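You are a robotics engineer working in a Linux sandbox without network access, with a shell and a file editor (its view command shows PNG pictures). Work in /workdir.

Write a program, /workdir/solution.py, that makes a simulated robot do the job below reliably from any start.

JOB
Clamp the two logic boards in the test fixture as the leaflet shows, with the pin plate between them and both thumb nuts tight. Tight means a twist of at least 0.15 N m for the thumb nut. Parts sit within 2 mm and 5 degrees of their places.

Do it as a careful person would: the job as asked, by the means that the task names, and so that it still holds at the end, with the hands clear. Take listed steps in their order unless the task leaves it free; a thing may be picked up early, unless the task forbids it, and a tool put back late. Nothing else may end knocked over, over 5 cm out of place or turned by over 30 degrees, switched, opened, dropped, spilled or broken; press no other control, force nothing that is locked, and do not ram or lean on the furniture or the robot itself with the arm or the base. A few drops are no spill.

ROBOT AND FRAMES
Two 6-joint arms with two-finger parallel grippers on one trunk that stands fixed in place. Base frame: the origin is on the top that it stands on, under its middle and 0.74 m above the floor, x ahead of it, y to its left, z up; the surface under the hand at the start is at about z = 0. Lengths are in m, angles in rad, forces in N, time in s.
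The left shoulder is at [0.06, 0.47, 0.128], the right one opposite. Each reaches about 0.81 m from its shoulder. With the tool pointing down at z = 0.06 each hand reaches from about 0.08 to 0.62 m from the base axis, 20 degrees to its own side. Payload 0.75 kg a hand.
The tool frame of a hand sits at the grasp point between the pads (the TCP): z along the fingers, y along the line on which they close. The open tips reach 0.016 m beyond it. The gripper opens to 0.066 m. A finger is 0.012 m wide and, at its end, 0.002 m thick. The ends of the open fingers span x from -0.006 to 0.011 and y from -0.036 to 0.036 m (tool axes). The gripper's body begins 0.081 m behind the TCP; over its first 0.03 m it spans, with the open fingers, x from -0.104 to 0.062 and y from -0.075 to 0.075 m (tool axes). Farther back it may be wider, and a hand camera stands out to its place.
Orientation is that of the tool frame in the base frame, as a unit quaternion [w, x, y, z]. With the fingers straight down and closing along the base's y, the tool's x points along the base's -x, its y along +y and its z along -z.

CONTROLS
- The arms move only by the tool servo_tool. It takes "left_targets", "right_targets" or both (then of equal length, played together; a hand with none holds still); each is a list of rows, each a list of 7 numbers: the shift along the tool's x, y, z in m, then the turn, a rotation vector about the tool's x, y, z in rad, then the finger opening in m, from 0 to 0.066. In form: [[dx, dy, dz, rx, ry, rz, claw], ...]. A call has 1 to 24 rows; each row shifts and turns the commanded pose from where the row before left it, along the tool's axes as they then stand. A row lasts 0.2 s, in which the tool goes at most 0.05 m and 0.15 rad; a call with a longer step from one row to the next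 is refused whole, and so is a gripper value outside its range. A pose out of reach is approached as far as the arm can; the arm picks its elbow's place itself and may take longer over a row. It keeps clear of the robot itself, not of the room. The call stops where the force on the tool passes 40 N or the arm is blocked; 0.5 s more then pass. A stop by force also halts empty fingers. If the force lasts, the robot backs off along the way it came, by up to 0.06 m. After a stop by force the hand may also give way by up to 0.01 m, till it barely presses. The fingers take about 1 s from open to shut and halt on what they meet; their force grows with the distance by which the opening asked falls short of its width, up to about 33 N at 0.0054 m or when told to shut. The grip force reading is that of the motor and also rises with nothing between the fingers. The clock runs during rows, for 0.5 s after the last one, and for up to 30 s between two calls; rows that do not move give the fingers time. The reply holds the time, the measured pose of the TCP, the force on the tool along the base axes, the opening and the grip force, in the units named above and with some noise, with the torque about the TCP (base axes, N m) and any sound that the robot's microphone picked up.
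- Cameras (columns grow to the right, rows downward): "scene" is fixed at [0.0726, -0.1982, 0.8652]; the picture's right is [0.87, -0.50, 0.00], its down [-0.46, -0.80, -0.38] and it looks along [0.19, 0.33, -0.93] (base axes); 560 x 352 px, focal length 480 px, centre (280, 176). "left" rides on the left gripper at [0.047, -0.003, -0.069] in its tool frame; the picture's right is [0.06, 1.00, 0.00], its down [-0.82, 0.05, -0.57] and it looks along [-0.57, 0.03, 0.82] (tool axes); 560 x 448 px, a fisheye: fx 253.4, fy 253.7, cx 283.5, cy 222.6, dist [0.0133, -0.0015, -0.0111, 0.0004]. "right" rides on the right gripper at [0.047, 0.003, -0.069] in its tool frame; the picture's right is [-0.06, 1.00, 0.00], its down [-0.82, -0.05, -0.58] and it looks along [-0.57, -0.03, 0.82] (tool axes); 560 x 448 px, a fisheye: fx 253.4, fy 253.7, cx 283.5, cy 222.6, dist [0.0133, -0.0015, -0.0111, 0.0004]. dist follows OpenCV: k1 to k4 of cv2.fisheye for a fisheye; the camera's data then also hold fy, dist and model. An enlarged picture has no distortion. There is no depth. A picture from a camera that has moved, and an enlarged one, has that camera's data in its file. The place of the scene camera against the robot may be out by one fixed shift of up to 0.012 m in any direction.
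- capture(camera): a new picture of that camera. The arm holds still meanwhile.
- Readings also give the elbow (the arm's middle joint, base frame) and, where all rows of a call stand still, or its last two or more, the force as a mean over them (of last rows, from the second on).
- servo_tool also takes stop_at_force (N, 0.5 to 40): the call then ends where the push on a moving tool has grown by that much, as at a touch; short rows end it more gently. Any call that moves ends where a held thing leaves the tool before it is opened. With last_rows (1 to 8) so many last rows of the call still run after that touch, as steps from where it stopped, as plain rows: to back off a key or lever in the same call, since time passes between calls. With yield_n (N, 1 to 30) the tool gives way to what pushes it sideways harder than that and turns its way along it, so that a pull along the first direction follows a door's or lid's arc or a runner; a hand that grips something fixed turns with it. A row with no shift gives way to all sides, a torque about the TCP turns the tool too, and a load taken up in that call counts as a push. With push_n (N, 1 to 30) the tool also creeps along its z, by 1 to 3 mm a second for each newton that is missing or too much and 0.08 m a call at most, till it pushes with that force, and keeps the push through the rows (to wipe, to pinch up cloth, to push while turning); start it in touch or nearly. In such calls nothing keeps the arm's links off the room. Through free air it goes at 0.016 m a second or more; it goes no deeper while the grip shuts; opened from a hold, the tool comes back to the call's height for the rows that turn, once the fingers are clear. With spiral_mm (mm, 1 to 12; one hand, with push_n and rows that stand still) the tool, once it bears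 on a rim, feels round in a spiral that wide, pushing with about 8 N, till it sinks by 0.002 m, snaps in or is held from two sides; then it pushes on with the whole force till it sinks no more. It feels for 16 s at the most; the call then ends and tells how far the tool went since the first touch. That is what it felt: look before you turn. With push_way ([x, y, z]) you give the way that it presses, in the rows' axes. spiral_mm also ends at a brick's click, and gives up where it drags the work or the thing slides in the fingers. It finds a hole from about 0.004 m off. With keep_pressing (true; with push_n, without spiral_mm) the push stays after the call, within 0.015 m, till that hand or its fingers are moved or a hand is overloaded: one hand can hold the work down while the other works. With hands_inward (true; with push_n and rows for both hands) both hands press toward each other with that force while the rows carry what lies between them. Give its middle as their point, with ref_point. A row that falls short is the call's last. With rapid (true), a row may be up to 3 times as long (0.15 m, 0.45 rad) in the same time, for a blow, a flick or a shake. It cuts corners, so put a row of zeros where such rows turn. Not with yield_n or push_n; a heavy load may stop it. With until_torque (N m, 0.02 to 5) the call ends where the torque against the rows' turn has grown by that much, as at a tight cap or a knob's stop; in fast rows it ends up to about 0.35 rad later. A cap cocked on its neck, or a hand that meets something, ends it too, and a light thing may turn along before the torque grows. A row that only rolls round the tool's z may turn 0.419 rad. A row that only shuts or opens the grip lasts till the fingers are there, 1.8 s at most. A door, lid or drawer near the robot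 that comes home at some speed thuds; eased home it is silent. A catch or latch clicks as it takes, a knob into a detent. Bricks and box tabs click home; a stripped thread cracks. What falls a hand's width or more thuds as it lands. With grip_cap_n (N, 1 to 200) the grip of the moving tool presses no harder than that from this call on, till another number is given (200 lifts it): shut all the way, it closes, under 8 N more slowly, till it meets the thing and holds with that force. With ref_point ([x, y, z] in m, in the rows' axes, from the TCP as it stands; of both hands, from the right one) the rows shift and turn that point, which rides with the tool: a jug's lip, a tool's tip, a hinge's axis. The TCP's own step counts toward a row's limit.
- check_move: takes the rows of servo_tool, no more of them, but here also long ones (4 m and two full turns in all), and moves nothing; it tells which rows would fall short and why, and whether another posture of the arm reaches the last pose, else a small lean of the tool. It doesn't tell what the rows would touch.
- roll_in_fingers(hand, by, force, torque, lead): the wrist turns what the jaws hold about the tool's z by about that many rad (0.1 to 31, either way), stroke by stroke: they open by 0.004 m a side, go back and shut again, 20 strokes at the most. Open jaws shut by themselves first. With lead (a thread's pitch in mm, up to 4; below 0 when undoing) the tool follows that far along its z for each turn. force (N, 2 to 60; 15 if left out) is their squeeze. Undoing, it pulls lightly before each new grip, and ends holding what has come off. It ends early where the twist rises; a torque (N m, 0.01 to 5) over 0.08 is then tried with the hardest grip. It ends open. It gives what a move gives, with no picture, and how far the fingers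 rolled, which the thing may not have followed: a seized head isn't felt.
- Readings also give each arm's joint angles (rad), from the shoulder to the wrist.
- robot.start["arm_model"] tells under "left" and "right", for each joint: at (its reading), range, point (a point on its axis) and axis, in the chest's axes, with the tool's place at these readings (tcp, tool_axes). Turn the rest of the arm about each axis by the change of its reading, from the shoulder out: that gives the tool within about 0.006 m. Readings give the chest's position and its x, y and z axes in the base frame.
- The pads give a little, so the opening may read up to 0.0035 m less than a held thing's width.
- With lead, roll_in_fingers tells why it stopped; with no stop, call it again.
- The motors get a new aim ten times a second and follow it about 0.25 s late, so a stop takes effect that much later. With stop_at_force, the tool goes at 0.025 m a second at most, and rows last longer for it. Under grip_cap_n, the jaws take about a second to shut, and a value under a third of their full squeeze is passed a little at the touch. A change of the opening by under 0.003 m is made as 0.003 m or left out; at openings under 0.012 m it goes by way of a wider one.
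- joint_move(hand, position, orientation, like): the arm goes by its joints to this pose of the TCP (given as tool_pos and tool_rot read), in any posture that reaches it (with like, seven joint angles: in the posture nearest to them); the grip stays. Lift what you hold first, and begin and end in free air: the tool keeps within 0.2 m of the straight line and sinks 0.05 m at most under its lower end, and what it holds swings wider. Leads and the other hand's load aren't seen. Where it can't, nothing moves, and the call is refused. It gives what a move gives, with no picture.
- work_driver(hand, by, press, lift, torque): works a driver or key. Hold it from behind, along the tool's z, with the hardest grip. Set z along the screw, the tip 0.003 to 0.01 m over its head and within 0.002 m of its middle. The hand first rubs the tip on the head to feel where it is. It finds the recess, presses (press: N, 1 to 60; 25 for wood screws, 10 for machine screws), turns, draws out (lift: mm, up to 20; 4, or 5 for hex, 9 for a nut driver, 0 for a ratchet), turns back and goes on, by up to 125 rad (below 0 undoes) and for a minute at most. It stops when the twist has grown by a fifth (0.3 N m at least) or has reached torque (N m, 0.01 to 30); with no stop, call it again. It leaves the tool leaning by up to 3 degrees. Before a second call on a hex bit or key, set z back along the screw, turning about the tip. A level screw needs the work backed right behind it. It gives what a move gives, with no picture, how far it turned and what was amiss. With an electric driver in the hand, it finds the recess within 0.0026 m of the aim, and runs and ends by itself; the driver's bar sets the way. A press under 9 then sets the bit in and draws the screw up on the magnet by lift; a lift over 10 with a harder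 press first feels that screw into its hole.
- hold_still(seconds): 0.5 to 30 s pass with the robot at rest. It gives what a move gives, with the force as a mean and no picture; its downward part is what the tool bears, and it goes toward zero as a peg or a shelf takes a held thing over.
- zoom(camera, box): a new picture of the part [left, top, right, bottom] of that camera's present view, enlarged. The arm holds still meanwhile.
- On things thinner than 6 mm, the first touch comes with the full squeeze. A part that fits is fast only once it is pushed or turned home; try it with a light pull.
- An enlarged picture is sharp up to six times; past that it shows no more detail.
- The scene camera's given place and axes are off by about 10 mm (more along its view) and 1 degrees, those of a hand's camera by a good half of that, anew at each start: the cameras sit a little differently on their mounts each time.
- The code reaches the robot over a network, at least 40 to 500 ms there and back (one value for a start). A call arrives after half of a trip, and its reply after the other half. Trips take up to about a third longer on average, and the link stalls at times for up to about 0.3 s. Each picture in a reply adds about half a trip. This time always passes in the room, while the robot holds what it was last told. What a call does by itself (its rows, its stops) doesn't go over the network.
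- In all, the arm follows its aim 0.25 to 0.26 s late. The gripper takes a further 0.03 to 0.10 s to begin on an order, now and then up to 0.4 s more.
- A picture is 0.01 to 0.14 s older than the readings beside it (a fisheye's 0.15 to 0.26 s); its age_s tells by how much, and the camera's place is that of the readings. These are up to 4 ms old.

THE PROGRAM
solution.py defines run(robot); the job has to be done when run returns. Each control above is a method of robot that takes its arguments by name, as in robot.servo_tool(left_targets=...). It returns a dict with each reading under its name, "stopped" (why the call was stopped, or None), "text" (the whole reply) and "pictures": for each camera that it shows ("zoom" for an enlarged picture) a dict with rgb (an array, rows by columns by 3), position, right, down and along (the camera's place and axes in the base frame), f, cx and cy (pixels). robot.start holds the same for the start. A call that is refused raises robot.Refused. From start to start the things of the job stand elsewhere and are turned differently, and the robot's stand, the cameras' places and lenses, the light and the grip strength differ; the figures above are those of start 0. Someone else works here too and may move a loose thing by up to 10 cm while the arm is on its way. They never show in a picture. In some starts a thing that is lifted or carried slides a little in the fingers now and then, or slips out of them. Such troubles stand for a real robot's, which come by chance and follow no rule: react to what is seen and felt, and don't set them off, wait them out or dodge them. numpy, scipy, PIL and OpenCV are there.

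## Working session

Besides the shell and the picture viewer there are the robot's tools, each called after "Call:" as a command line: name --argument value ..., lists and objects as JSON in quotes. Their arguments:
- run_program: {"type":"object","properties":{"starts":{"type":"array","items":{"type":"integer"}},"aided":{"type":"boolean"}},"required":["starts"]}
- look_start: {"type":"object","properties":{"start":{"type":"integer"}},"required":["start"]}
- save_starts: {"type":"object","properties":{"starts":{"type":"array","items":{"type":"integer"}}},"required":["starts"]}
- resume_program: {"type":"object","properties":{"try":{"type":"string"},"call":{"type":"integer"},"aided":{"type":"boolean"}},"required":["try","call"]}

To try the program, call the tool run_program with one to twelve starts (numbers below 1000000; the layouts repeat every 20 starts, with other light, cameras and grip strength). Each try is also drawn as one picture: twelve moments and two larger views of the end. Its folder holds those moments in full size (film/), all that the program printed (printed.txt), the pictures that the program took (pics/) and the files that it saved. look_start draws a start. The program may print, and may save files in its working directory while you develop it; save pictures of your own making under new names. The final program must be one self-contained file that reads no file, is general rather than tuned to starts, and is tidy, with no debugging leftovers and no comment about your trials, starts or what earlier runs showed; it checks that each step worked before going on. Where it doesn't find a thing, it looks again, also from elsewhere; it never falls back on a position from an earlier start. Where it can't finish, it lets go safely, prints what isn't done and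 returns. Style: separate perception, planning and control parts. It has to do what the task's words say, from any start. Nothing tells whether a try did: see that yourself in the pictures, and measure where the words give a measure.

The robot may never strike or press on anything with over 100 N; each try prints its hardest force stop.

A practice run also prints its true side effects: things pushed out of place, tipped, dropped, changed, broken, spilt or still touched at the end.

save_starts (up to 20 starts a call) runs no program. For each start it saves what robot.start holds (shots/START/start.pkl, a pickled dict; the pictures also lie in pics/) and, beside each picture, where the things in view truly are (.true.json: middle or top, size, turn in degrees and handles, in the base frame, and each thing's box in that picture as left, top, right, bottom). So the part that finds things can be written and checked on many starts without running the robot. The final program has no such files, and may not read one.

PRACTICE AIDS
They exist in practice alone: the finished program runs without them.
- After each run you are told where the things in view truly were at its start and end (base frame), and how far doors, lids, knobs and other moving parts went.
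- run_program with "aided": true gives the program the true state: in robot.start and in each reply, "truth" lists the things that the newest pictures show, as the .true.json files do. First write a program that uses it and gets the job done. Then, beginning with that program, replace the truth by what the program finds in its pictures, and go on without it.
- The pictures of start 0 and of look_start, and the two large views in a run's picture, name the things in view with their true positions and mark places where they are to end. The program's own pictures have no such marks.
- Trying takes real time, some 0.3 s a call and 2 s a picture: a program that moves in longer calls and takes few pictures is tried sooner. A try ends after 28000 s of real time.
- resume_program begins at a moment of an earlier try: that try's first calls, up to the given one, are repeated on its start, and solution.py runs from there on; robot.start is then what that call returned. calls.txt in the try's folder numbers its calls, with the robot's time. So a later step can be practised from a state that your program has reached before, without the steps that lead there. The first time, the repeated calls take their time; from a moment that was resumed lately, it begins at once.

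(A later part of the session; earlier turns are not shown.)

View /workdir/runs/057_start89015/film.png

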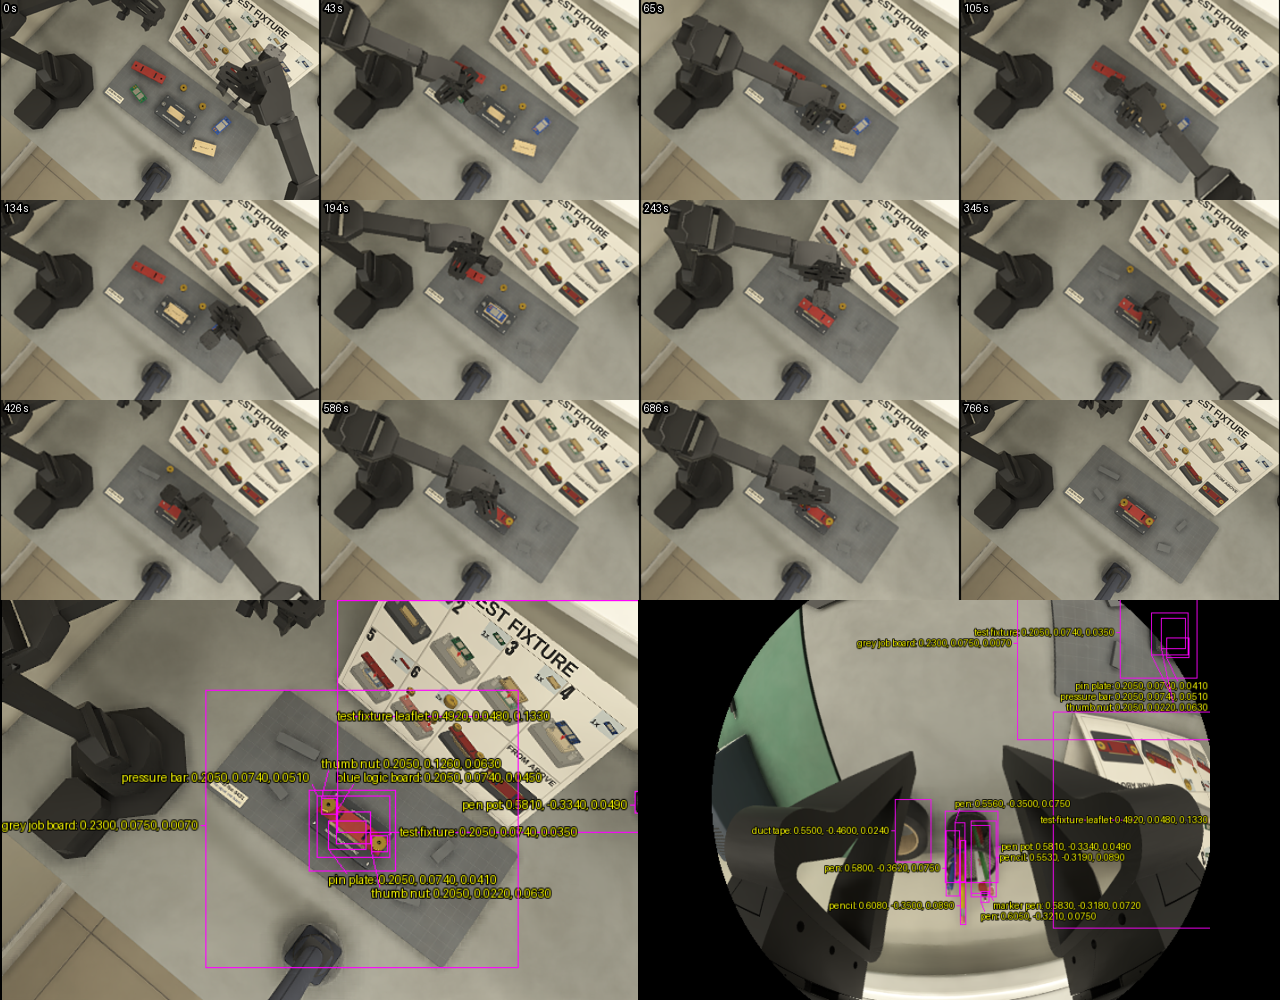

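Call:
run_program --starts '[93000,94004,95005,96008,97011,98016,99018,100019,101014,102007,103009,104013]'

```text
start 93000: the program ran to its end; ended at 675 s after 560 calls; force stops 0; side effects: none; picture: runs/058_start93000/film.png
truly, at the start (base frame, m): green logic board middle [0.235, 0.175, 0.016], turned -104.0 degrees; pin plate middle [0.222, -0.12, 0.017], turned -69.0 degrees; blue logic board middle [0.322, -0.125, 0.016], turned -12.0 degrees; pressure bar middle [0.32, 0.195, 0.018], turned -81.0 degrees; thumb nut middle [0.332, 0.069, 0.014], turned 100.0 degrees; thumb nut middle [0.35, -0.01, 0.014], turned 90.0 degrees; test fixture middle [0.255, 0.025, 0.035], turned -90.0 degrees; grey job board middle [0.28, 0.025, 0.007], turned -90.0 degrees; test fixture leaflet middle [0.529, 0.055, 0.133], turned -88.0 degrees
truly, at the end (base frame, m): green logic board middle [0.255, 0.026, 0.036], turned -90.0 degrees; pin plate middle [0.255, 0.026, 0.041], turned -90.0 degrees; blue logic board middle [0.255, 0.026, 0.045], turned -90.0 degrees; pressure bar middle [0.254, 0.027, 0.051], turned -90.0 degrees; thumb nut middle [0.255, 0.078, 0.063], turned -75.0 degrees; thumb nut middle [0.255, -0.026, 0.063], turned 133.0 degrees; pencil middle [0.603, -0.369, 0.089], turned -29.0 degrees; pen middle [0.606, -0.4, 0.075], turned 29.0 degrees; marker pen middle [0.633, -0.368, 0.072], turned 17.0 degrees; pen middle [0.63, -0.412, 0.075], turned 91.0 degrees; pen middle [0.655, -0.371, 0.075], turned -152.0 degrees; pencil middle [0.658, -0.4, 0.089], turned 150.0 degrees; pen pot middle [0.631, -0.384, 0.049], turned -90.0 degrees; test fixture leaflet middle [0.529, 0.055, 0.133], turned -88.0 degrees; duct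 tape middle [0.6, -0.51, 0.024], turned -90.0 degrees; test fixture middle [0.255, 0.026, 0.035], turned -90.0 degrees
Done: the boards are clamped and both thumb nuts are tight.

start 94004: the program ran to its end; ended at 831 s after 562 calls; force stops 0; side effects: none; picture: runs/058_start94004/film.png
truly, at the start (base frame, m): green logic board middle [0.235, 0.175, 0.016], turned -104.0 degrees; pin plate middle [0.222, -0.12, 0.017], turned -69.0 degrees; blue logic board middle [0.322, -0.125, 0.016], turned -12.0 degrees; pressure bar middle [0.32, 0.195, 0.018], turned -81.0 degrees; thumb nut middle [0.35, 0.06, 0.014], turned 90.0 degrees; thumb nut middle [0.331, -0.037, 0.014], turned -103.0 degrees; test fixture middle [0.255, 0.025, 0.035], turned -90.0 degrees; grey job board middle [0.28, 0.025, 0.007], turned -90.0 degrees; test fixture leaflet middle [0.541, 0.081, 0.133], turned -83.0 degrees; pencil middle [0.603, -0.369, 0.089], turned -29.0 degrees; pen middle [0.606, -0.4, 0.075], turned 29.0 degrees; pen pot middle [0.631, -0.385, 0.049], turned -90.0 degrees
truly, at the end (base frame, m): green logic board middle [0.254, 0.026, 0.036], turned -90.0 degrees; pin plate middle [0.254, 0.025, 0.041], turned -90.0 degrees; blue logic board middle [0.254, 0.025, 0.045], turned -90.0 degrees; pressure bar middle [0.254, 0.025, 0.051], turned -90.0 degrees; thumb nut middle [0.254, 0.077, 0.063], turned -119.0 degrees; thumb nut middle [0.254, -0.027, 0.063], turned -58.0 degrees; pencil middle [0.603, -0.369, 0.089], turned -29.0 degrees; pen middle [0.606, -0.4, 0.075], turned 29.0 degrees; pen middle [0.629, -0.413, 0.075], turned 91.0 degrees; marker pen middle [0.633, -0.368, 0.072], turned 17.0 degrees; test fixture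 leaflet middle [0.541, 0.081, 0.133], turned -83.0 degrees; pen middle [0.655, -0.371, 0.075], turned -152.0 degrees; pencil middle [0.658, -0.4, 0.089], turned 150.0 degrees; pen pot middle [0.631, -0.385, 0.049], turned -90.0 degrees; test fixture middle [0.254, 0.025, 0.035], turned -90.0 degrees; duct tape middle [0.6, -0.51, 0.024], turned -90.0 degrees
Done: the boards are clamped and both thumb nuts are tight.

start 95005: the program ran to its end; ended at 643 s after 567 calls; force stops 0; side effects: none; picture: runs/058_start95005/film.png
truly, at the start (base frame, m): green logic board middle [0.185, 0.175, 0.016], turned -104.0 degrees; pin plate middle [0.172, -0.12, 0.017], turned -69.0 degrees; blue logic board middle [0.272, -0.125, 0.016], turned -12.0 degrees; pressure bar middle [0.27, 0.195, 0.018], turned -81.0 degrees; thumb nut middle [0.3, 0.06, 0.014], turned 90.0 degrees; thumb nut middle [0.316, -0.035, 0.014], turned 50.0 degrees; test fixture leaflet middle [0.504, 0.011, 0.133], turned -90.0 degrees; test fixture middle [0.205, 0.025, 0.035], turned -90.0 degrees; grey job board middle [0.23, 0.025, 0.007], turned -90.0 degrees; pencil middle [0.553, -0.369, 0.089], turned -29.0 degrees; marker pen middle [0.583, -0.368, 0.072], turned 17.0 degrees; pen pot middle [0.581, -0.385, 0.049], turned -90.0 degrees
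truly, at the end (base frame, m): green logic board middle [0.205, 0.025, 0.036], turned -90.0 degrees; pin plate middle [0.205, 0.025, 0.041], turned -90.0 degrees; blue logic board middle [0.205, 0.025, 0.045], turned -90.0 degrees; pressure bar middle [0.205, 0.025, 0.051], turned -91.0 degrees; thumb nut middle [0.205, 0.077, 0.063], turned -46.0 degrees; thumb nut middle [0.205, -0.027, 0.063], turned 98.0 degrees; pencil middle [0.553, -0.369, 0.089], turned -29.0 degrees; pen middle [0.556, -0.4, 0.075], turned 29.0 degrees; marker pen middle [0.583, -0.368, 0.072], turned 17.0 degrees; pen middle [0.579, -0.413, 0.075], turned 91.0 degrees; pen middle [0.605, -0.371, 0.075], turned -152.0 degrees; pencil middle [0.608, -0.4, 0.089], turned 150.0 degrees; pen pot middle [0.581, -0.385, 0.049], turned -90.0 degrees; tissue box middle [0.55, 0.555, 0.085], turned -82.0 degrees; duct tape middle [0.55, -0.51, 0.024], turned -90.0 degrees; test fixture leaflet middle [0.504, 0.011, 0.133], turned -90.0 degrees
Done: the boards are clamped and both thumb nuts are tight.

start 96008: the program ran to its end; ended at 783 s after 541 calls; force stops 0; side effects: none; picture: runs/058_start96008/film.png
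truly, at the start (base frame, m): green logic board middle [0.135, 0.175, 0.016], turned -104.0 degrees; pin plate middle [0.122, -0.12, 0.017], turned -69.0 degrees; blue logic board middle [0.222, -0.125, 0.016], turned -12.0 degrees; pressure bar middle [0.22, 0.195, 0.018], turned -81.0 degrees; thumb nut middle [0.243, 0.035, 0.014], turned 22.0 degrees; thumb nut middle [0.25, -0.01, 0.014], turned 90.0 degrees; test fixture leaflet middle [0.457, 0.004, 0.133], turned -96.0 degrees; grey job board middle [0.18, 0.025, 0.007], turned -90.0 degrees; test fixture middle [0.155, 0.025, 0.035], turned -90.0 degrees; pen middle [0.555, -0.371, 0.075], turned -152.0 degrees; pen pot middle [0.531, -0.384, 0.049], turned -90.0 degrees; pencil middle [0.558, -0.4, 0.089], turned 150.0 degrees
truly, at the end (base frame, m): green logic board middle [0.155, 0.025, 0.036], turned -90.0 degrees; pin plate middle [0.155, 0.026, 0.041], turned -90.0 degrees; blue logic board middle [0.154, 0.025, 0.045], turned -90.0 degrees; pressure bar middle [0.155, 0.025, 0.051], turned -90.0 degrees; thumb nut middle [0.155, 0.078, 0.063], turned 162.0 degrees; thumb nut middle [0.154, -0.026, 0.063], turned 141.0 degrees; pencil middle [0.503, -0.369, 0.089], turned -29.0 degrees; pen middle [0.506, -0.4, 0.075], turned 29.0 degrees; marker pen middle [0.533, -0.368, 0.072], turned 17.0 degrees; pen middle [0.53, -0.412, 0.075], turned 91.0 degrees; pen middle [0.555, -0.371, 0.075], turned -152.0 degrees; pencil middle [0.558, -0.4, 0.089], turned 150.0 degrees; pen pot middle [0.531, -0.384, 0.049], turned -90.0 degrees; duct tape middle [0.5, -0.51, 0.024], turned -90.0 degrees; tissue box middle [0.5, 0.555, 0.085], turned -82.0 degrees; test fixture leaflet middle [0.457, 0.004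, 0.133], turned -96.0 degrees
Done: the boards are clamped and both thumb nuts are tight.

start 97011: the program ran to its end; ended at 859 s after 593 calls; force stops 0; side effects: none; picture: runs/058_start97011/film.png
truly, at the start (base frame, m): green logic board middle [0.185, 0.175, 0.016], turned -104.0 degrees; pin plate middle [0.172, -0.12, 0.017], turned -69.0 degrees; blue logic board middle [0.272, -0.125, 0.016], turned -12.0 degrees; pressure bar middle [0.27, 0.195, 0.018], turned -81.0 degrees; thumb nut middle [0.29, 0.078, 0.014], turned -30.0 degrees; thumb nut middle [0.277, 0.0, 0.014], turned 91.0 degrees; test fixture leaflet middle [0.489, -0.047, 0.133], turned -87.0 degrees; test fixture middle [0.205, 0.025, 0.035], turned -90.0 degrees; grey job board middle [0.23, 0.025, 0.007], turned -90.0 degrees; pencil middle [0.553, -0.369, 0.089], turned -29.0 degrees; marker pen middle [0.583, -0.368, 0.072], turned 17.0 degrees; pen middle [0.556, -0.4, 0.075], turned 29.0 degrees; pen middle [0.605, -0.371, 0.075], turned -152.0 degrees; pen pot middle [0.581, -0.385, 0.049], turned -90.0 degrees; pen middle [0.579, -0.413, 0.075], turned 91.0 degrees; pencil middle [0.608, -0.4, 0.089], turned 150.0 degrees
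truly, at the end (base frame, m): green logic board middle [0.205, 0.025, 0.036], turned -90.0 degrees; pin plate middle [0.205, 0.025, 0.041], turned -90.0 degrees; blue logic board middle [0.205, 0.025, 0.045], turned -90.0 degrees; pressure bar middle [0.204, 0.026, 0.051], turned -91.0 degrees; thumb nut middle [0.205, 0.077, 0.063], turned 173.0 degrees; thumb nut middle [0.204, -0.027, 0.063], turned 168.0 degrees; pencil middle [0.553, -0.369, 0.089], turned -29.0 degrees; pen middle [0.556, -0.4, 0.075], turned 29.0 degrees; marker pen middle [0.583, -0.368, 0.072], turned 17.0 degrees; pen middle [0.579, -0.413, 0.075], turned 91.0 degrees; pencil middle [0.608, -0.4, 0.089], turned 150.0 degrees; pen pot middle [0.581, -0.385, 0.049], turned -90.0 degrees; duct tape middle [0.55, -0.51, 0.024], turned -90.0 degrees; test fixture leaflet middle [0.489, -0.047, 0.133], turned -87.0 degrees; tissue box middle [0.55, 0.555, 0.085], turned -82.0 degrees; test fixture middle [0.205, 0.025, 0.035], turned -90.0 degrees
Done: the boards are clamped and both thumb nuts are tight.

start 98016: the program ran to its end; ended at 958 s after 596 calls; force stops 0; side effects: none; picture: runs/058_start98016/film.png
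truly, at the start (base frame, m): green logic board middle [0.185, 0.125, 0.016], turned -104.0 degrees; pin plate middle [0.172, -0.17, 0.017], turned -69.0 degrees; blue logic board middle [0.272, -0.175, 0.016], turned -12.0 degrees; pressure bar middle [0.27, 0.145, 0.018], turned -81.0 degrees; thumb nut middle [0.3, 0.01, 0.014], turned 90.0 degrees; thumb nut middle [0.3, -0.06, 0.014], turned 90.0 degrees; test fixture leaflet middle [0.494, 0.07, 0.133], turned -87.0 degrees; test fixture middle [0.205, -0.025, 0.035], turned -90.0 degrees; grey job board middle [0.23, -0.025, 0.007], turned -90.0 degrees; pen middle [0.556, -0.45, 0.075], turned 29.0 degrees; pen middle [0.605, -0.421, 0.075], turned -152.0 degrees; pen pot middle [0.581, -0.434, 0.049], turned -90.0 degrees; pen middle [0.58, -0.462, 0.075], turned 91.0 degrees
truly, at the end (base frame, m): pin plate middle [0.205, -0.024, 0.041], turned -90.0 degrees; blue logic board middle [0.205, -0.024, 0.045], turned -90.0 degrees; pressure bar middle [0.205, -0.025, 0.051], turned -90.0 degrees; thumb nut middle [0.205, 0.027, 0.063], turned -65.0 degrees; thumb nut middle [0.205, -0.077, 0.063], turned 130.0 degrees; pencil middle [0.553, -0.419, 0.089], turned -29.0 degrees; pen middle [0.556, -0.45, 0.075], turned 29.0 degrees; marker pen middle [0.583, -0.418, 0.072], turned 17.0 degrees; pen middle [0.605, -0.421, 0.075], turned -152.0 degrees; tissue box middle [0.55, 0.505, 0.085], turned -82.0 degrees; pencil middle [0.608, -0.45, 0.089], turned 150.0 degrees; pen pot middle [0.581, -0.434, 0.049], turned -90.0 degrees; test fixture leaflet middle [0.494, 0.07, 0.133], turned -87.0 degrees; duct tape middle [0.55, -0.56, 0.024], turned -90.0 degrees; test fixture middle [0.205, -0.025, 0.035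], turned -90.0 degrees; grey job board middle [0.23, -0.025, 0.007], turned -90.0 degrees
pressure bar: it sits badly in the fingers
pressure bar: the left arm stopped in row 1 (left hand): the held thing left the tool; the commanded pose is now the measured one
Done: the boards are clamped and both thumb nuts are tight.

start 99018: the program ran to its end; ended at 790 s after 644 calls; force stops 0; side effects: none; picture: runs/058_start99018/film.png
truly, at the start (base frame, m): green logic board middle [0.135, 0.175, 0.016], turned -104.0 degrees; pin plate middle [0.122, -0.12, 0.017], turned -69.0 degrees; blue logic board middle [0.222, -0.125, 0.016], turned -12.0 degrees; pressure bar middle [0.22, 0.195, 0.018], turned -81.0 degrees; thumb nut middle [0.262, 0.053, 0.014], turned 110.0 degrees; thumb nut middle [0.25, -0.01, 0.014], turned 90.0 degrees; test fixture leaflet middle [0.441, 0.043, 0.133], turned -96.0 degrees; grey job board middle [0.18, 0.025, 0.007], turned -90.0 degrees; test fixture middle [0.155, 0.025, 0.035], turned -90.0 degrees; pencil middle [0.503, -0.369, 0.089], turned -29.0 degrees; marker pen middle [0.533, -0.368, 0.072], turned 17.0 degrees; pen middle [0.555, -0.371, 0.075], turned -152.0 degrees; pen middle [0.506, -0.4, 0.075], turned 29.0 degrees; pen pot middle [0.531, -0.384, 0.049], turned -90.0 degrees; pencil middle [0.558, -0.4, 0.089], turned 150.0 degrees; pen middle [0.53, -0.412, 0.075], turned 91.0 degrees
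truly, at the end (base frame, m): pin plate middle [0.155, 0.026, 0.041], turned -90.0 degrees; blue logic board middle [0.156, 0.026, 0.045], turned -90.0 degrees; pressure bar middle [0.156, 0.026, 0.051], turned -90.0 degrees; thumb nut middle [0.156, 0.078, 0.063], turned -36.0 degrees; thumb nut middle [0.155, -0.026, 0.063], turned 141.0 degrees; pencil middle [0.503, -0.369, 0.089], turned -29.0 degrees; pen middle [0.506, -0.4, 0.075], turned 29.0 degrees; marker pen middle [0.533, -0.368, 0.072], turned 17.0 degrees; pen middle [0.53, -0.412, 0.075], turned 91.0 degrees; pen middle [0.555, -0.371, 0.075], turned -152.0 degrees; pencil middle [0.558, -0.4, 0.089], turned 150.0 degrees; pen pot middle [0.531, -0.384, 0.049], turned -90.0 degrees; tissue box middle [0.5, 0.555, 0.085], turned -82.0 degrees; duct tape middle [0.5, -0.51, 0.024], turned -90.0 degrees; test fixture leaflet middle [0.441, 0.043, 0.133], turned -96.0 degrees; grey job board middle [0.18, 0.026, 0.007], turned -90.0 degrees
blue logic board: the right arm stopped in row 6 (right hand): the held thing left the tool; the commanded pose is now the measured one
blue logic board: the right arm stopped in row 23 (right hand): the held thing left the tool; the commanded pose is now the measured one
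blue logic board: the right arm fell short
blue logic board: the right arm stopped in row 7 (right hand): the held thing left the tool; the commanded pose is now the measured one
blue logic board: the fingers did not close on it
Done: the boards are clamped and both thumb nuts are tight.

start 100019: the program ran to its end; ended at 659 s after 583 calls; force stops 0; side effects: none; picture: runs/058_start100019/film.png
truly, at the start (base frame, m): green logic board middle [0.185, 0.125, 0.016], turned -104.0 degrees; pin plate middle [0.172, -0.17, 0.017], turned -69.0 degrees; blue logic board middle [0.272, -0.175, 0.016], turned -12.0 degrees; pressure bar middle [0.27, 0.145, 0.018], turned -81.0 degrees; thumb nut middle [0.292, 0.036, 0.014], turned -130.0 degrees; thumb nut middle [0.286, -0.088, 0.014], turned -161.0 degrees; test fixture leaflet middle [0.488, -0.088, 0.133], turned -89.0 degrees; test fixture middle [0.205, -0.025, 0.035], turned -90.0 degrees; grey job board middle [0.23, -0.025, 0.007], turned -90.0 degrees; pencil middle [0.553, -0.419, 0.089], turned -29.0 degrees; pen middle [0.556, -0.45, 0.075], turned 29.0 degrees; marker pen middle [0.583, -0.418, 0.072], turned 17.0 degrees; pen pot middle [0.581, -0.435, 0.049], turned -90.0 degrees; pen middle [0.579, -0.463, 0.075], turned 91.0 degrees; tissue box middle [0.55, 0.505, 0.085], turned -82.0 degrees
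truly, at the end (base frame, m): green logic board middle [0.205, -0.025, 0.036], turned -90.0 degrees; pin plate middle [0.204, -0.025, 0.041], turned -90.0 degrees; blue logic board middle [0.205, -0.025, 0.045], turned -90.0 degrees; pressure bar middle [0.205, -0.025, 0.051], turned -90.0 degrees; thumb nut middle [0.205, 0.027, 0.063], turned 75.0 degrees; thumb nut middle [0.205, -0.077, 0.063], turned -113.0 degrees; pencil middle [0.553, -0.419, 0.089], turned -29.0 degrees; pen middle [0.556, -0.45, 0.075], turned 29.0 degrees; marker pen middle [0.583, -0.418, 0.072], turned 17.0 degrees; test fixture leaflet middle [0.488, -0.088, 0.133], turned -89.0 degrees; pen middle [0.579, -0.463, 0.075], turned 91.0 degrees; pen middle [0.605, -0.421, 0.075], turned -152.0 degrees; tissue box middle [0.55, 0.505, 0.085], turned -82.0 degrees; pencil middle [0.608, -0.45, 0.089], turned 150.0 degrees; pen pot middle [0.581, -0.435, 0.049], turned -90.0 degrees; duct tape middle [0.55, -0.56, 0.024], turned -90.0 degrees
Done: the boards are clamped and both thumb nuts are tight.

start 101014: the program ran to its end; ended at 679 s after 553 calls; force stops 0; side effects: none; picture: runs/058_start101014/film.png
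truly, at the start (base frame, m): green logic board middle [0.285, 0.175, 0.016], turned -104.0 degrees; pin plate middle [0.272, -0.12, 0.017], turned -69.0 degrees; blue logic board middle [0.372, -0.125, 0.016], turned -12.0 degrees; pressure bar middle [0.37, 0.195, 0.018], turned -81.0 degrees; thumb nut middle [0.388, 0.051, 0.014], turned 22.0 degrees; thumb nut middle [0.4, -0.01, 0.014], turned 90.0 degrees; test fixture middle [0.305, 0.025, 0.035], turned -90.0 degrees; grey job board middle [0.33, 0.025, 0.007], turned -90.0 degrees; test fixture leaflet middle [0.6, -0.025, 0.133], turned -87.0 degrees; pencil middle [0.653, -0.369, 0.089], turned -29.0 degrees; pen middle [0.656, -0.4, 0.075], turned 29.0 degrees
truly, at the end (base frame, m): pin plate middle [0.305, 0.025, 0.041], turned -91.0 degrees; blue logic board middle [0.305, 0.025, 0.045], turned -91.0 degrees; pressure bar middle [0.304, 0.025, 0.051], turned -91.0 degrees; thumb nut middle [0.305, 0.077, 0.063], turned -153.0 degrees; thumb nut middle [0.304, -0.027, 0.063], turned -161.0 degrees; pencil middle [0.653, -0.369, 0.089], turned -29.0 degrees; pen middle [0.656, -0.4, 0.075], turned 29.0 degrees; test fixture middle [0.304, 0.025, 0.035], turned -91.0 degrees; grey job board middle [0.33, 0.025, 0.007], turned -90.0 degrees; pen middle [0.679, -0.413, 0.075], turned 91.0 degrees; marker pen middle [0.683, -0.368, 0.072], turned 17.0 degrees; pen pot middle [0.681, -0.385, 0.049], turned -90.0 degrees; pencil middle [0.708, -0.4, 0.089], turned 150.0 degrees; duct tape middle [0.65, -0.51, 0.024], turned -90.0 degrees; tissue box middle [0.65, 0.555, 0.085], turned -82.0 degrees; test fixture leaflet middle [0.6, -0.025, 0.133], turned -87.0 degrees
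thumb nut: lost sight of the thumb nut
Done: the boards are clamped and both thumb nuts are tight.

start 102007: the program ran to its end; ended at 635 s after 564 calls; force stops 0; side effects: none; picture: runs/058_start102007/film.png
truly, at the start (base frame, m): green logic board middle [0.185, 0.125, 0.016], turned -104.0 degrees; pin plate middle [0.172, -0.17, 0.017], turned -69.0 degrees; blue logic board middle [0.272, -0.175, 0.016], turned -12.0 degrees; pressure bar middle [0.27, 0.145, 0.018], turned -81.0 degrees; thumb nut middle [0.302, -0.009, 0.014], turned -120.0 degrees; thumb nut middle [0.315, -0.07, 0.014], turned 28.0 degrees; test fixture leaflet middle [0.476, 0.039, 0.133], turned -93.0 degrees; test fixture middle [0.205, -0.025, 0.035], turned -90.0 degrees; grey job board middle [0.23, -0.025, 0.007], turned -90.0 degrees; pencil middle [0.553, -0.419, 0.089], turned -29.0 degrees; marker pen middle [0.583, -0.418, 0.072], turned 17.0 degrees; pen middle [0.556, -0.45, 0.075], turned 29.0 degrees; pen middle [0.605, -0.421, 0.075], turned -152.0 degrees; pen pot middle [0.581, -0.435, 0.049], turned -90.0 degrees; pen middle [0.579, -0.463, 0.075], turned 91.0 degrees; pencil middle [0.608, -0.45, 0.089], turned 150.0 degrees
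truly, at the end (base frame, m): green logic board middle [0.205, -0.025, 0.036], turned -90.0 degrees; pin plate middle [0.205, -0.025, 0.041], turned -90.0 degrees; blue logic board middle [0.205, -0.024, 0.045], turned -90.0 degrees; pressure bar middle [0.205, -0.024, 0.051], turned -90.0 degrees; thumb nut middle [0.205, -0.076, 0.063], turned -43.0 degrees; thumb nut middle [0.205, 0.028, 0.063], turned 88.0 degrees; pencil middle [0.553, -0.419, 0.089], turned -29.0 degrees; marker pen middle [0.583, -0.418, 0.072], turned 17.0 degrees; pen middle [0.605, -0.421, 0.075], turned -152.0 degrees; pencil middle [0.608, -0.45, 0.089], turned 150.0 degrees; tissue box middle [0.55, 0.505, 0.085], turned -82.0 degrees; pen pot middle [0.581, -0.435, 0.049], turned -90.0 degrees; test fixture leaflet middle [0.476, 0.039, 0.133], turned -93.0 degrees; duct tape middle [0.55, -0.56, 0.024], turned -90.0 degrees; test fixture middle [0.205, -0.024, 0.035], turned -90.0 degrees; grey job board middle [0.23, -0.025, 0.007], turned -90.0 degrees
Done: the boards are clamped and both thumb nuts are tight.

start 103009: the program ran to its end; ended at 804 s after 704 calls; force stops 0; side effects: none; picture: runs/058_start103009/film.png
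truly, at the start (base frame, m): green logic board middle [0.235, 0.125, 0.016], turned -104.0 degrees; pin plate middle [0.222, -0.17, 0.017], turned -69.0 degrees; blue logic board middle [0.322, -0.175, 0.016], turned -12.0 degrees; pressure bar middle [0.32, 0.145, 0.018], turned -81.0 degrees; thumb nut middle [0.35, 0.01, 0.014], turned 90.0 degrees; thumb nut middle [0.35, -0.06, 0.014], turned 90.0 degrees; test fixture middle [0.255, -0.025, 0.035], turned -90.0 degrees; test fixture leaflet middle [0.535, -0.087, 0.133], turned -88.0 degrees; grey job board middle [0.28, -0.025, 0.007], turned -90.0 degrees; marker pen middle [0.633, -0.418, 0.072], turned 17.0 degrees; pen middle [0.655, -0.421, 0.075], turned -152.0 degrees; pen pot middle [0.631, -0.435, 0.049], turned -90.0 degrees
truly, at the end (base frame, m): green logic board middle [0.253, -0.025, 0.036], turned -93.0 degrees; pin plate middle [0.253, -0.025, 0.041], turned -93.0 degrees; blue logic board middle [0.253, -0.025, 0.045], turned -93.0 degrees; pressure bar middle [0.253, -0.024, 0.051], turned -93.0 degrees; thumb nut middle [0.255, 0.027, 0.063], turned -131.0 degrees; thumb nut middle [0.25, -0.077, 0.063], turned -176.0 degrees; pencil middle [0.603, -0.419, 0.089], turned -29.0 degrees; pen middle [0.606, -0.45, 0.075], turned 29.0 degrees; test fixture leaflet middle [0.535, -0.087, 0.133], turned -88.0 degrees; marker pen middle [0.633, -0.418, 0.072], turned 17.0 degrees; tissue box middle [0.6, 0.505, 0.085], turned -82.0 degrees; pen middle [0.655, -0.421, 0.075], turned -152.0 degrees; pen pot middle [0.631, -0.435, 0.049], turned -90.0 degrees; pencil middle [0.658, -0.45, 0.089], turned 150.0 degrees; test fixture middle [0.253, -0.025, 0.035], turned -93.0 degrees; grey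 job board middle [0.28, -0.025, 0.007], turned -90.0 degrees
thumb nut: something is in the way
thumb nut: lost sight of the thumb nut
thumb nut: lost sight of the thumb nut
thumb nut: lost sight of the thumb nut
thumb nut: lost sight of the thumb nut
thumb nut: lost sight of the thumb nut
Done: the boards are clamped and both thumb nuts are tight.

start 104013: the program ran to its end; ended at 838 s after 557 calls; force stops 0; side effects: none; picture: runs/058_start104013/film.png
truly, at the start (base frame, m): green logic board middle [0.185, 0.175, 0.016], turned -104.0 degrees; pin plate middle [0.172, -0.12, 0.017], turned -69.0 degrees; blue logic board middle [0.272, -0.125, 0.016], turned -12.0 degrees; pressure bar middle [0.27, 0.195, 0.018], turned -81.0 degrees; thumb nut middle [0.3, 0.06, 0.014], turned 90.0 degrees; thumb nut middle [0.316, 0.001, 0.014], turned -115.0 degrees; test fixture leaflet middle [0.486, 0.057, 0.133], turned -94.0 degrees; test fixture middle [0.205, 0.025, 0.035], turned -90.0 degrees; grey job board middle [0.23, 0.025, 0.007], turned -90.0 degrees; pencil middle [0.553, -0.369, 0.089], turned -29.0 degrees; marker pen middle [0.583, -0.368, 0.072], turned 17.0 degrees; pen middle [0.556, -0.4, 0.075], turned 29.0 degrees; tissue box middle [0.55, 0.555, 0.085], turned -82.0 degrees; pen pot middle [0.581, -0.384, 0.049], turned -90.0 degrees; pen middle [0.58, -0.412, 0.075], turned 91.0 degrees; pencil middle [0.608, -0.4, 0.089], turned 150.0 degrees
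truly, at the end (base frame, m): green logic board middle [0.205, 0.026, 0.036], turned -90.0 degrees; pin plate middle [0.205, 0.025, 0.041], turned -90.0 degrees; blue logic board middle [0.204, 0.025, 0.045], turned -90.0 degrees; pressure bar middle [0.204, 0.026, 0.051], turned -91.0 degrees; thumb nut middle [0.205, 0.077, 0.063], turned -65.0 degrees; thumb nut middle [0.204, -0.027, 0.063], turned -3.0 degrees; pencil middle [0.553, -0.369, 0.089], turned -29.0 degrees; pen middle [0.556, -0.4, 0.075], turned 29.0 degrees; marker pen middle [0.583, -0.368, 0.072], turned 17.0 degrees; pen middle [0.58, -0.412, 0.075], turned 91.0 degrees; pen middle [0.605, -0.371, 0.075], turned -152.0 degrees; pencil middle [0.608, -0.4, 0.089], turned 150.0 degrees; pen pot middle [0.581, -0.384, 0.049], turned -90.0 degrees; test fixture leaflet middle [0.486, 0.057, 0.133], turned -94.0 degrees; duct tape middle [0.55, -0.51, 0.024], turned -90.0 degrees; tissue box middle [0.55, 0.555, 0.085], turned -82.0 degrees
Done: the boards are clamped and both thumb nuts are tight.
```

View /workdir/runs/058_start103009/film.png

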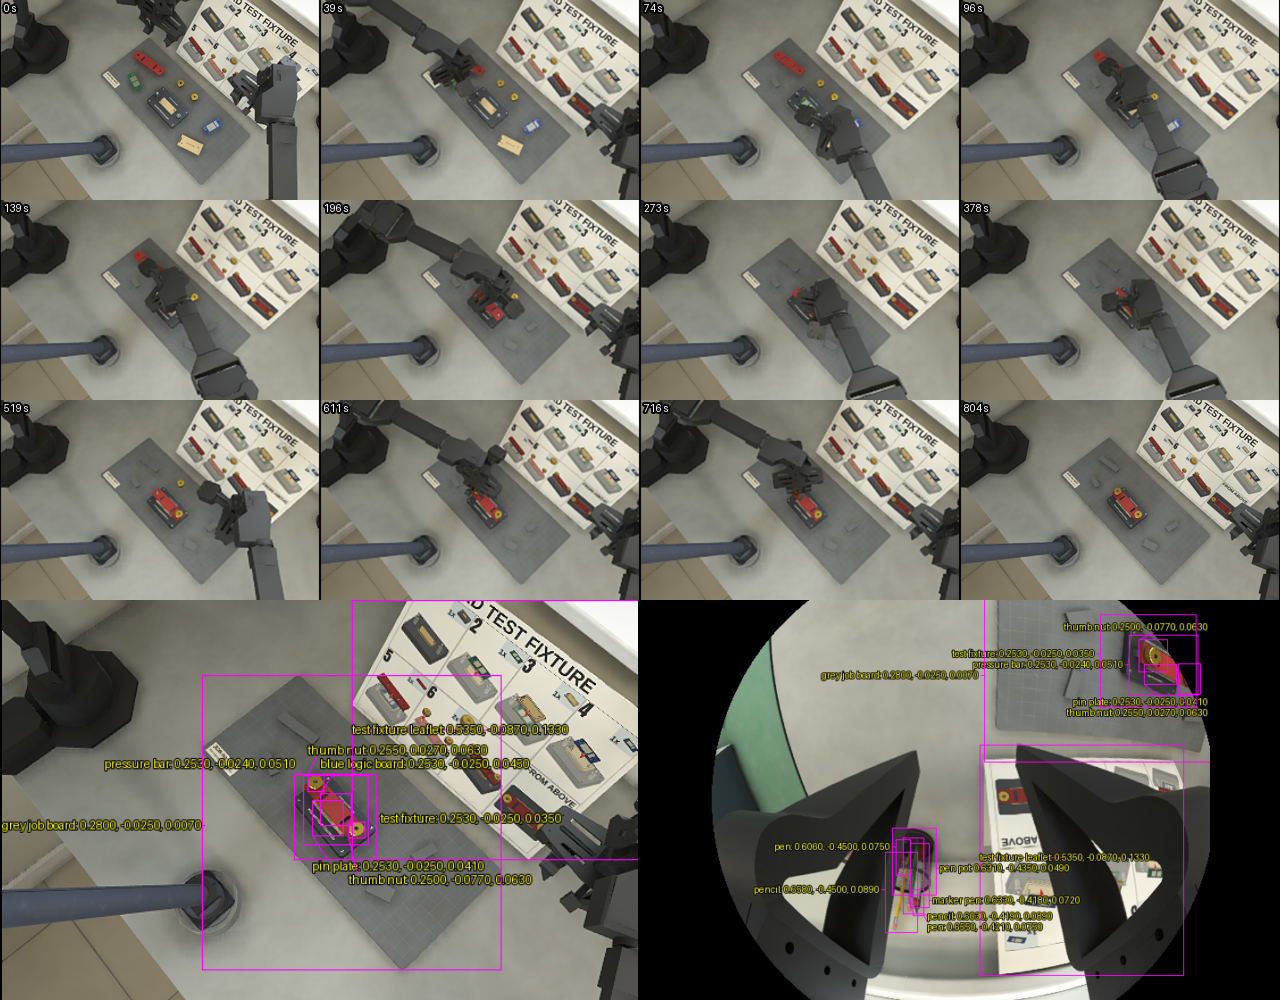

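```bash
cd /workdir && ls runs/058_start103009 && ls runs/058_start103009/pics | wc -l && sed -n 1,3p runs/058_start103009/calls.txt | cut -c1-300 && cat dev/runpics.py && cat src/40_job.py
```

```text
calls.txt
film
film.png
pics
printed.txt
solution.py
300
1 1.0 s joint_move
2 2.4 s joint_move
3 6.2 s servo_tool
import sys,glob,cv2,numpy as np,os
# usage: runpics.py RUN from to step
fs=sorted(glob.glob(f'/workdir/runs/{sys.argv[1]}/pics/*zoom.png'),key=lambda f:int(os.path.basename(f).split('_')[0]))[int(sys.argv[2]):int(sys.argv[3]) or None:int(sys.argv[4])]
out=[]
for f in fs:
    o=cv2.resize(cv2.imread(f),(190,190),interpolation=cv2.INTER_AREA);cv2.putText(o,os.path.basename(f)[:-9],(3,14),0,.5,(0,255,255));out.append(o)
while len(out)%8: out.append(out[0]*0)
cv2.imwrite('/workdir/pics/a.png',np.vstack([np.hstack(out[i:i+8]) for i in range(0,len(out),8)]))
# ======================================================================================
# The job
# ======================================================================================

ATTEMPTS = 12
TOUCH = 3.0             # N
PITCH = 1.0 * MM
THREAD_START = STUD_TOP - 3.3 * MM
RUN_DOWN_TWIST = 0.10   # N m; a nut that resists this much has met the bar
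TIGHT_TWIST = 0.15      # N m
AIMED_TWIST = 0.23      # N m


class Job:
    def __init__(self, robot):
        self.hands = [Hand(robot, side) for side in ('right', 'left')]
        self.bench = Bench(self.hands)
        self.tried = []         # the plans that were begun for the present step
        self.shoves = []        # the ways in which its part was moved to make room
        self.home = None        # where the part of this step last lay level
        self.held = None        # its pose in the tool's frame while it is carried
        self.to_do = [GREEN, PLATE, BLUE, BAR, NUT, NUT]

    def run(self):
        try:
            for hand in self.hands:
                hand.jump(hand.own_side(*PARKING))
            for hand in self.hands:
                self.bench.survey(hand)
            while self.to_do:
                self.persist(self.to_do[0])
                self.to_do.pop(0)
        except Trouble as trouble:
            print(f'Gave up: {trouble}. Not done:', ', '.join(part.name for part in self.to_do))
        else:
            print('Done: the boards are clamped and both thumb nuts are tight.')
        self.clear_hands()

    def persist(self, part):
        """Does one step of the leaflet, starting it afresh whenever something goes wrong."""
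        self.tried, self.shoves, self.home, fixture_lost = [], [], None, False
        for _ in range(ATTEMPTS):
            try:
                self.let_go()
                if fixture_lost:
                    self.bench.search_fixture(self.bench.active)
                    fixture_lost = False
                return self.mount_part(part) if part.turns else self.mount_nut()
            except Trouble as trouble:
                print(f'{part.name}: {trouble}')
                fixture_lost |= isinstance(trouble, FixtureLost)
        raise Trouble(f'the {part.name} would not go on')

    def clear_hands(self):
        for step in (self.let_go, lambda: self.bench.use(None)):
            try:
                step()
            except Trouble as trouble:
                print(f'While clearing the hands: {trouble}')

    def let_go(self):
        """Puts down what is carried, frees the fingers and lifts the hand clear."""
        hand = self.bench.active
        if hand is None:
            return
        if self.held is not None and self.grips(hand, self.tried[-1].thing.part):
            self.put_down(self.tried[-1])
        self.held = None
        if hand.opening == 0 and hand.width > 2 * MM:
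            hand.set_opening(min(hand.width + 10 * MM, FULL_OPENING))
        hand.rise()

    # ----------------------------------------------------------------------------------
    # Taking and placing
    # ----------------------------------------------------------------------------------

    @staticmethod
    def grips(hand, part):
        return hand.opening == 0 and 0.8 * part.size[1] < hand.width < part.size[1] + 2 * MM

    def close_on(self, hand, part):
        hand.set_opening(0)
        if not self.grips(hand, part):
            raise Trouble('the fingers did not close on it')

    @staticmethod
    def reach(hand, tool, sideways, upward):
        hand.settle(tool, sideways, upward)
        if hand.blocked:
            raise Trouble('something is in the way')

    def approach(self, part, places):
        """Brings a hand over a loose part, and gives a plan that suits how the part lies now."""
        for leeway in np.array([5, 10, 20, 20, 20, 20, 20]) * MM:
            self.bench.search(part)
            plan = choose_plan(self.hands, self.bench.lying(part), places, self.bench.obstacles(), self.tried)
            hand, expected = plan.hand, plan.thing
            self.bench.use(hand)
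            hand.opening = FULL_OPENING
            hand.travel(plan.lookout())
            plan.thing = self.bench.identify(hand, part, expected.frame)
            self.bench.loose.remove(expected)
            if plan.thing is not None:
                self.bench.loose.append(plan.thing)
                if plan.thing.lies_like(expected, leeway):
                    self.tried.append(plan)
                    return plan
        raise Trouble('it does not stay where it was seen')

    def take(self, plan):
        """Picks up a loose part and measures how it lies in the fingers."""
        self.pick_up(plan)
        hand = plan.hand
        self.held = inverse(hand.tool) @ self.bench.follow(hand, plan.thing.part, hand.tool @ self.held)
        if tilt_of(plan.grip @ self.held) > 8 * DEG or (plan.grip @ self.held)[2, 3] < -8 * MM:
            raise Trouble('it sits badly in the fingers')

    def pick_up(self, plan):
        hand, thing, part = plan.hand, plan.thing, plan.thing.part
        self.bench.loose.remove(thing)
        if is_propped(thing, hand.fixture):
            self.make_room(plan)
            raise Trouble('it was leaning on the fixture')
        hand.opening = clear_opening(part)
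        base, middle = gripped_as(part, thing.frame), middle_of(part, thing.frame)
        highest = STUD_TOP if room_at([middle], hand.fixture, []) < 18 * MM else DECK
        hover = max(middle[2] + part.size[2] / 2 + 8 * MM, hand.ground + highest + 4 * MM)
        self.reach(hand, base @ flat(z=hover - base[2, 3] - part.grip_height) @ plan.grip, 2 * MM, 3 * MM)
        thing.frame = self.bench.follow(hand, part, thing.frame)
        self.bench.note_pad(thing)
        lies_level = tilt_of(thing.frame) < 6 * DEG and thing.frame[2, 3] < hand.ground + 14 * MM
        if self.home is None or lies_level or part.fallen:
            self.home = levelled(thing.frame)
        if not self.straddle(plan):
            self.make_room(plan)
            raise Trouble('there was no room for the fingers')
        self.close_on(hand, part)
        self.held = inverse(hand.tool) @ thing.frame
        self.held[1, 3] -= middle_of(part, self.held)[1]
        hand.lift(15 * MM)

    @staticmethod
    def straddle(plan):
        """Lowers the fingers beside a part, closer to it if they meet something. Tells whether they got there."""
        hand, part = plan.hand, plan.thing.part
        base = gripped_as(part, plan.thing.frame)
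        tool = base @ plan.grip
        beside = tool @ flat(z=min(part.grip_height - 2 * MM, 0))
        if hand.lower(beside @ flat(z=-3 * MM)):
            hand.settle(beside, (1.2 if part.turns else 0.7) * MM, 1.2 * MM)
            if not hand.blocked and hand.lower(tool):
                return True
        hand.set_opening(part.size[1] + 3 * MM)
        hand.lower(tool)
        return transform(inverse(base) @ hand.tool, (0, 0, TIP_REACH))[2] < 0.6 * part.size[2]

    def make_room(self, plan):
        """Shoves a part away from what keeps the fingers from it."""
        hand, shove = plan.hand, choose_shove(plan, self.bench.obstacles(), self.shoves)
        self.shoves.append(shove)
        hand.rise()
        hand.set_opening(shove.opening)
        hand.travel(raised(shove.tool, DECK + 4 * MM))
        hand.lower(raised(shove.tool, -6 * MM))
        hand.wipe(shove.length * shove.way, TOUCH)
        hand.lift(25 * MM)

    def put_down(self, plan):
        """Sets the carried part down where it last lay level, or else where it was taken."""
        hand, thing, part = plan.hand, plan.thing, plan.thing.part
        place = facing(part, self.home, thing.frame)
        if np.isinf(strain(hand, [release_pose(plan, self.held, raised(place, rise)) for rise in (0, TRAVEL_HEIGHT)])):
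            place = levelled(thing.frame)
        tool = release_pose(plan, self.held, place)
        overhang = place[2, 3] - transform(tool @ self.held, hull(part))[:, 2].min()
        hand.travel(tool @ flat(z=-overhang - 7 * MM))
        hand.lower(tool)
        self.bench.loose.append(Thing(part, place))

    def thread_on(self, plan, lowest):
        """Brings the carried part over its pins or studs and down them, to about this height."""
        hand, part = plan.hand, plan.thing.part

        def tool_at(height, aside=0.0):
            return hand.fixture @ flat(y=aside, z=height) @ plan.goal @ inverse(self.held)

        # From straight above, the bar would hide the fixture.
        hand.travel(tool_at(part.guide_top + (16 if part.turns else 30) * MM, 20 * MM * (part is BAR)))
        for _ in range(30):
            if not self.grips(hand, part):
                raise Trouble('it slipped out of the fingers')
            frame = self.bench.sight(hand, part, hand.tool @ self.held)
            self.held = inverse(hand.tool) @ frame
            relative = plan.from_goal(frame)
            height, off = relative[2, 3], misplacement(part, relative)
            floor = max(lowest, part.ledge + 1.5 * MM + TIP_REACH - (tool_at(0)[2, 3] - hand.ground))
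            if height < floor + 1.2 * MM and off < 1.5 * MM:
                self.held = None
                return frame
            if hand.pressing > TOUCH and height < part.guide_top + 3 * MM:
                hand.lift(2.5 * MM)
                hand.settle(tool_at(height + 2.5 * MM), 0.5 * MM, 1.5 * MM, free=height > part.guide_top - 1 * MM)
            elif height > part.guide_top + 8 * MM or (height > part.guide_top and off > 0.9 * MM):
                self.reach(hand, tool_at(part.guide_top + 3.5 * MM), 0.6 * MM, 1.5 * MM)
            else:
                step = height - 5 * MM if height < part.guide_top - 1 * MM else part.guide_top - 3.5 * MM
                hand.move(tool_at(max(step, floor - 0.5 * MM)), stride=3 * MM, free=False)
        raise Trouble('it does not go down its guides')

    @staticmethod
    def draw_back(hand, part):
        hand.set_opening(clear_opening(part))
        hand.lift(25 * MM)

    def mount_part(self, part):
        plan = self.approach(part, [flat()])
        hand, seat = plan.hand, raised(plan.goal, part.seat)
        if is_seated(part, plan.from_goal(plan.thing.frame)):
            self.bench.loose.remove(plan.thing)
        else:
            self.take(plan)
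            self.thread_on(plan, part.seat + 0.5 * MM)
            self.draw_back(hand, part)
            hand.set_opening(FULL_OPENING)
        frame = self.bench.sight(hand, part, hand.fixture @ seat)
        if not is_seated(part, plan.from_goal(frame)):
            self.bench.loose.append(Thing(part, frame))
            raise Trouble('it is not on its seat')
        self.bench.placed.append(Thing(part, seat))

    # ----------------------------------------------------------------------------------
    # The thumb nuts
    # ----------------------------------------------------------------------------------

    def mount_nut(self):
        """Starts a nut on a free stud, or goes on with one that is started, and screws it tight."""
        studs = [flat(x=side * STUD_X * MM) for side in (-1, 1)]
        free = [stud for stud in studs if not any(apart(stud, thing.frame) < 10 * MM for thing in self.bench.placed)]
        plan = self.approach(NUT, free)
        hand, nut = plan.hand, plan.thing
        if plan.is_detour():
            self.set_aside(plan)
            raise Trouble('it had fallen over' if nut.part.fallen else 'it had to be passed to the other hand')
        if is_threaded(NUT, plan.from_goal(nut.frame)):
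            nut.frame = self.bench.sight(hand, NUT, nut.frame)
            self.regrip(hand, nut)
        else:
            self.take(plan)
            nut.frame = self.thread_on(plan, THREAD_START)
            self.bench.loose.append(nut)
        self.tighten(hand, nut, self.run_down(hand, nut))
        self.bench.loose.remove(nut)
        self.bench.placed.append(Thing(NUT, raised(plan.goal, NUT.seat)))
        self.draw_back(hand, NUT)

    def set_aside(self, plan):
        """Carries a nut to a place on the bench. A fallen one is rolled over on the way."""
        self.pick_up(plan)
        hand, goal = plan.hand, plan.hand.fixture @ plan.goal
        hand.travel(goal @ plan.grip @ flat(z=-18 * MM))
        hand.lower(goal @ plan.grip)
        self.held = None
        self.draw_back(hand, NUT)
        self.bench.loose.append(Thing(NUT, flat(*middle_of(plan.thing.part, goal)[:2], hand.ground)))

    def regrip(self, hand, nut):
        """Opens, turns the wrist back and grips the nut again on the wrist's axis."""
        hand.set_opening(clear_opening(NUT) + 2 * MM)
        hand.roll(-STROKE - hand.wrist)
        nut.frame = self.bench.follow(hand, NUT, levelled(nut.frame))
        self.reach(hand, flat(*nut.frame[:3, 3], yaw_of(hand.tool)) @ grip_pose(NUT, 0), 0.9 * MM, 1.3 * MM)
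        self.close_on(hand, NUT)

    def run_down(self, hand, nut):
        """Turns the nut until it meets the bar. Gives the twist that it takes while it runs free."""
        def clearance():
            return nut.frame[2, 3] - hand.ground - NUT.seat

        drags = []
        for _ in range(14):
            step, resists = 0.26 if clearance() < 3 * MM else 1.3, False
            while hand.wrist < STROKE - 0.1 and not resists:
                hand.roll(min(step, STROKE - hand.wrist), PITCH)
                resists = hand.twists_over(RUN_DOWN_TWIST)
                drags.append(min(hand.twist, 0.05))
            self.regrip(hand, nut)
            if resists and clearance() < 2 * MM:
                return np.median(drags)
        raise Trouble('it does not run down the stud')

    def tighten(self, hand, nut, drag):
        """Turns on in small steps, with a fresh grip whenever the fingers begin to slip."""
        peaks = []
        for _ in range(5):
            start, width, peak = hand.tool, hand.width, 0.0
            for _ in range(14):
                hand.roll(0.05)
                peak = max(peak, hand.twist - drag)
                if peak > AIMED_TWIST or apart(start, hand.tool) > 1.5 * MM or hand.width < width - 1.5 * MM:
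                    break
            peaks.append(peak)
            if sum(peak > AIMED_TWIST for peak in peaks) == 2:
                break
            self.regrip(hand, nut)
        if sorted(peaks)[-2] < TIGHT_TWIST + 0.02:
            raise Trouble('it does not come tight')


def run(robot):
    Job(robot).run()
```

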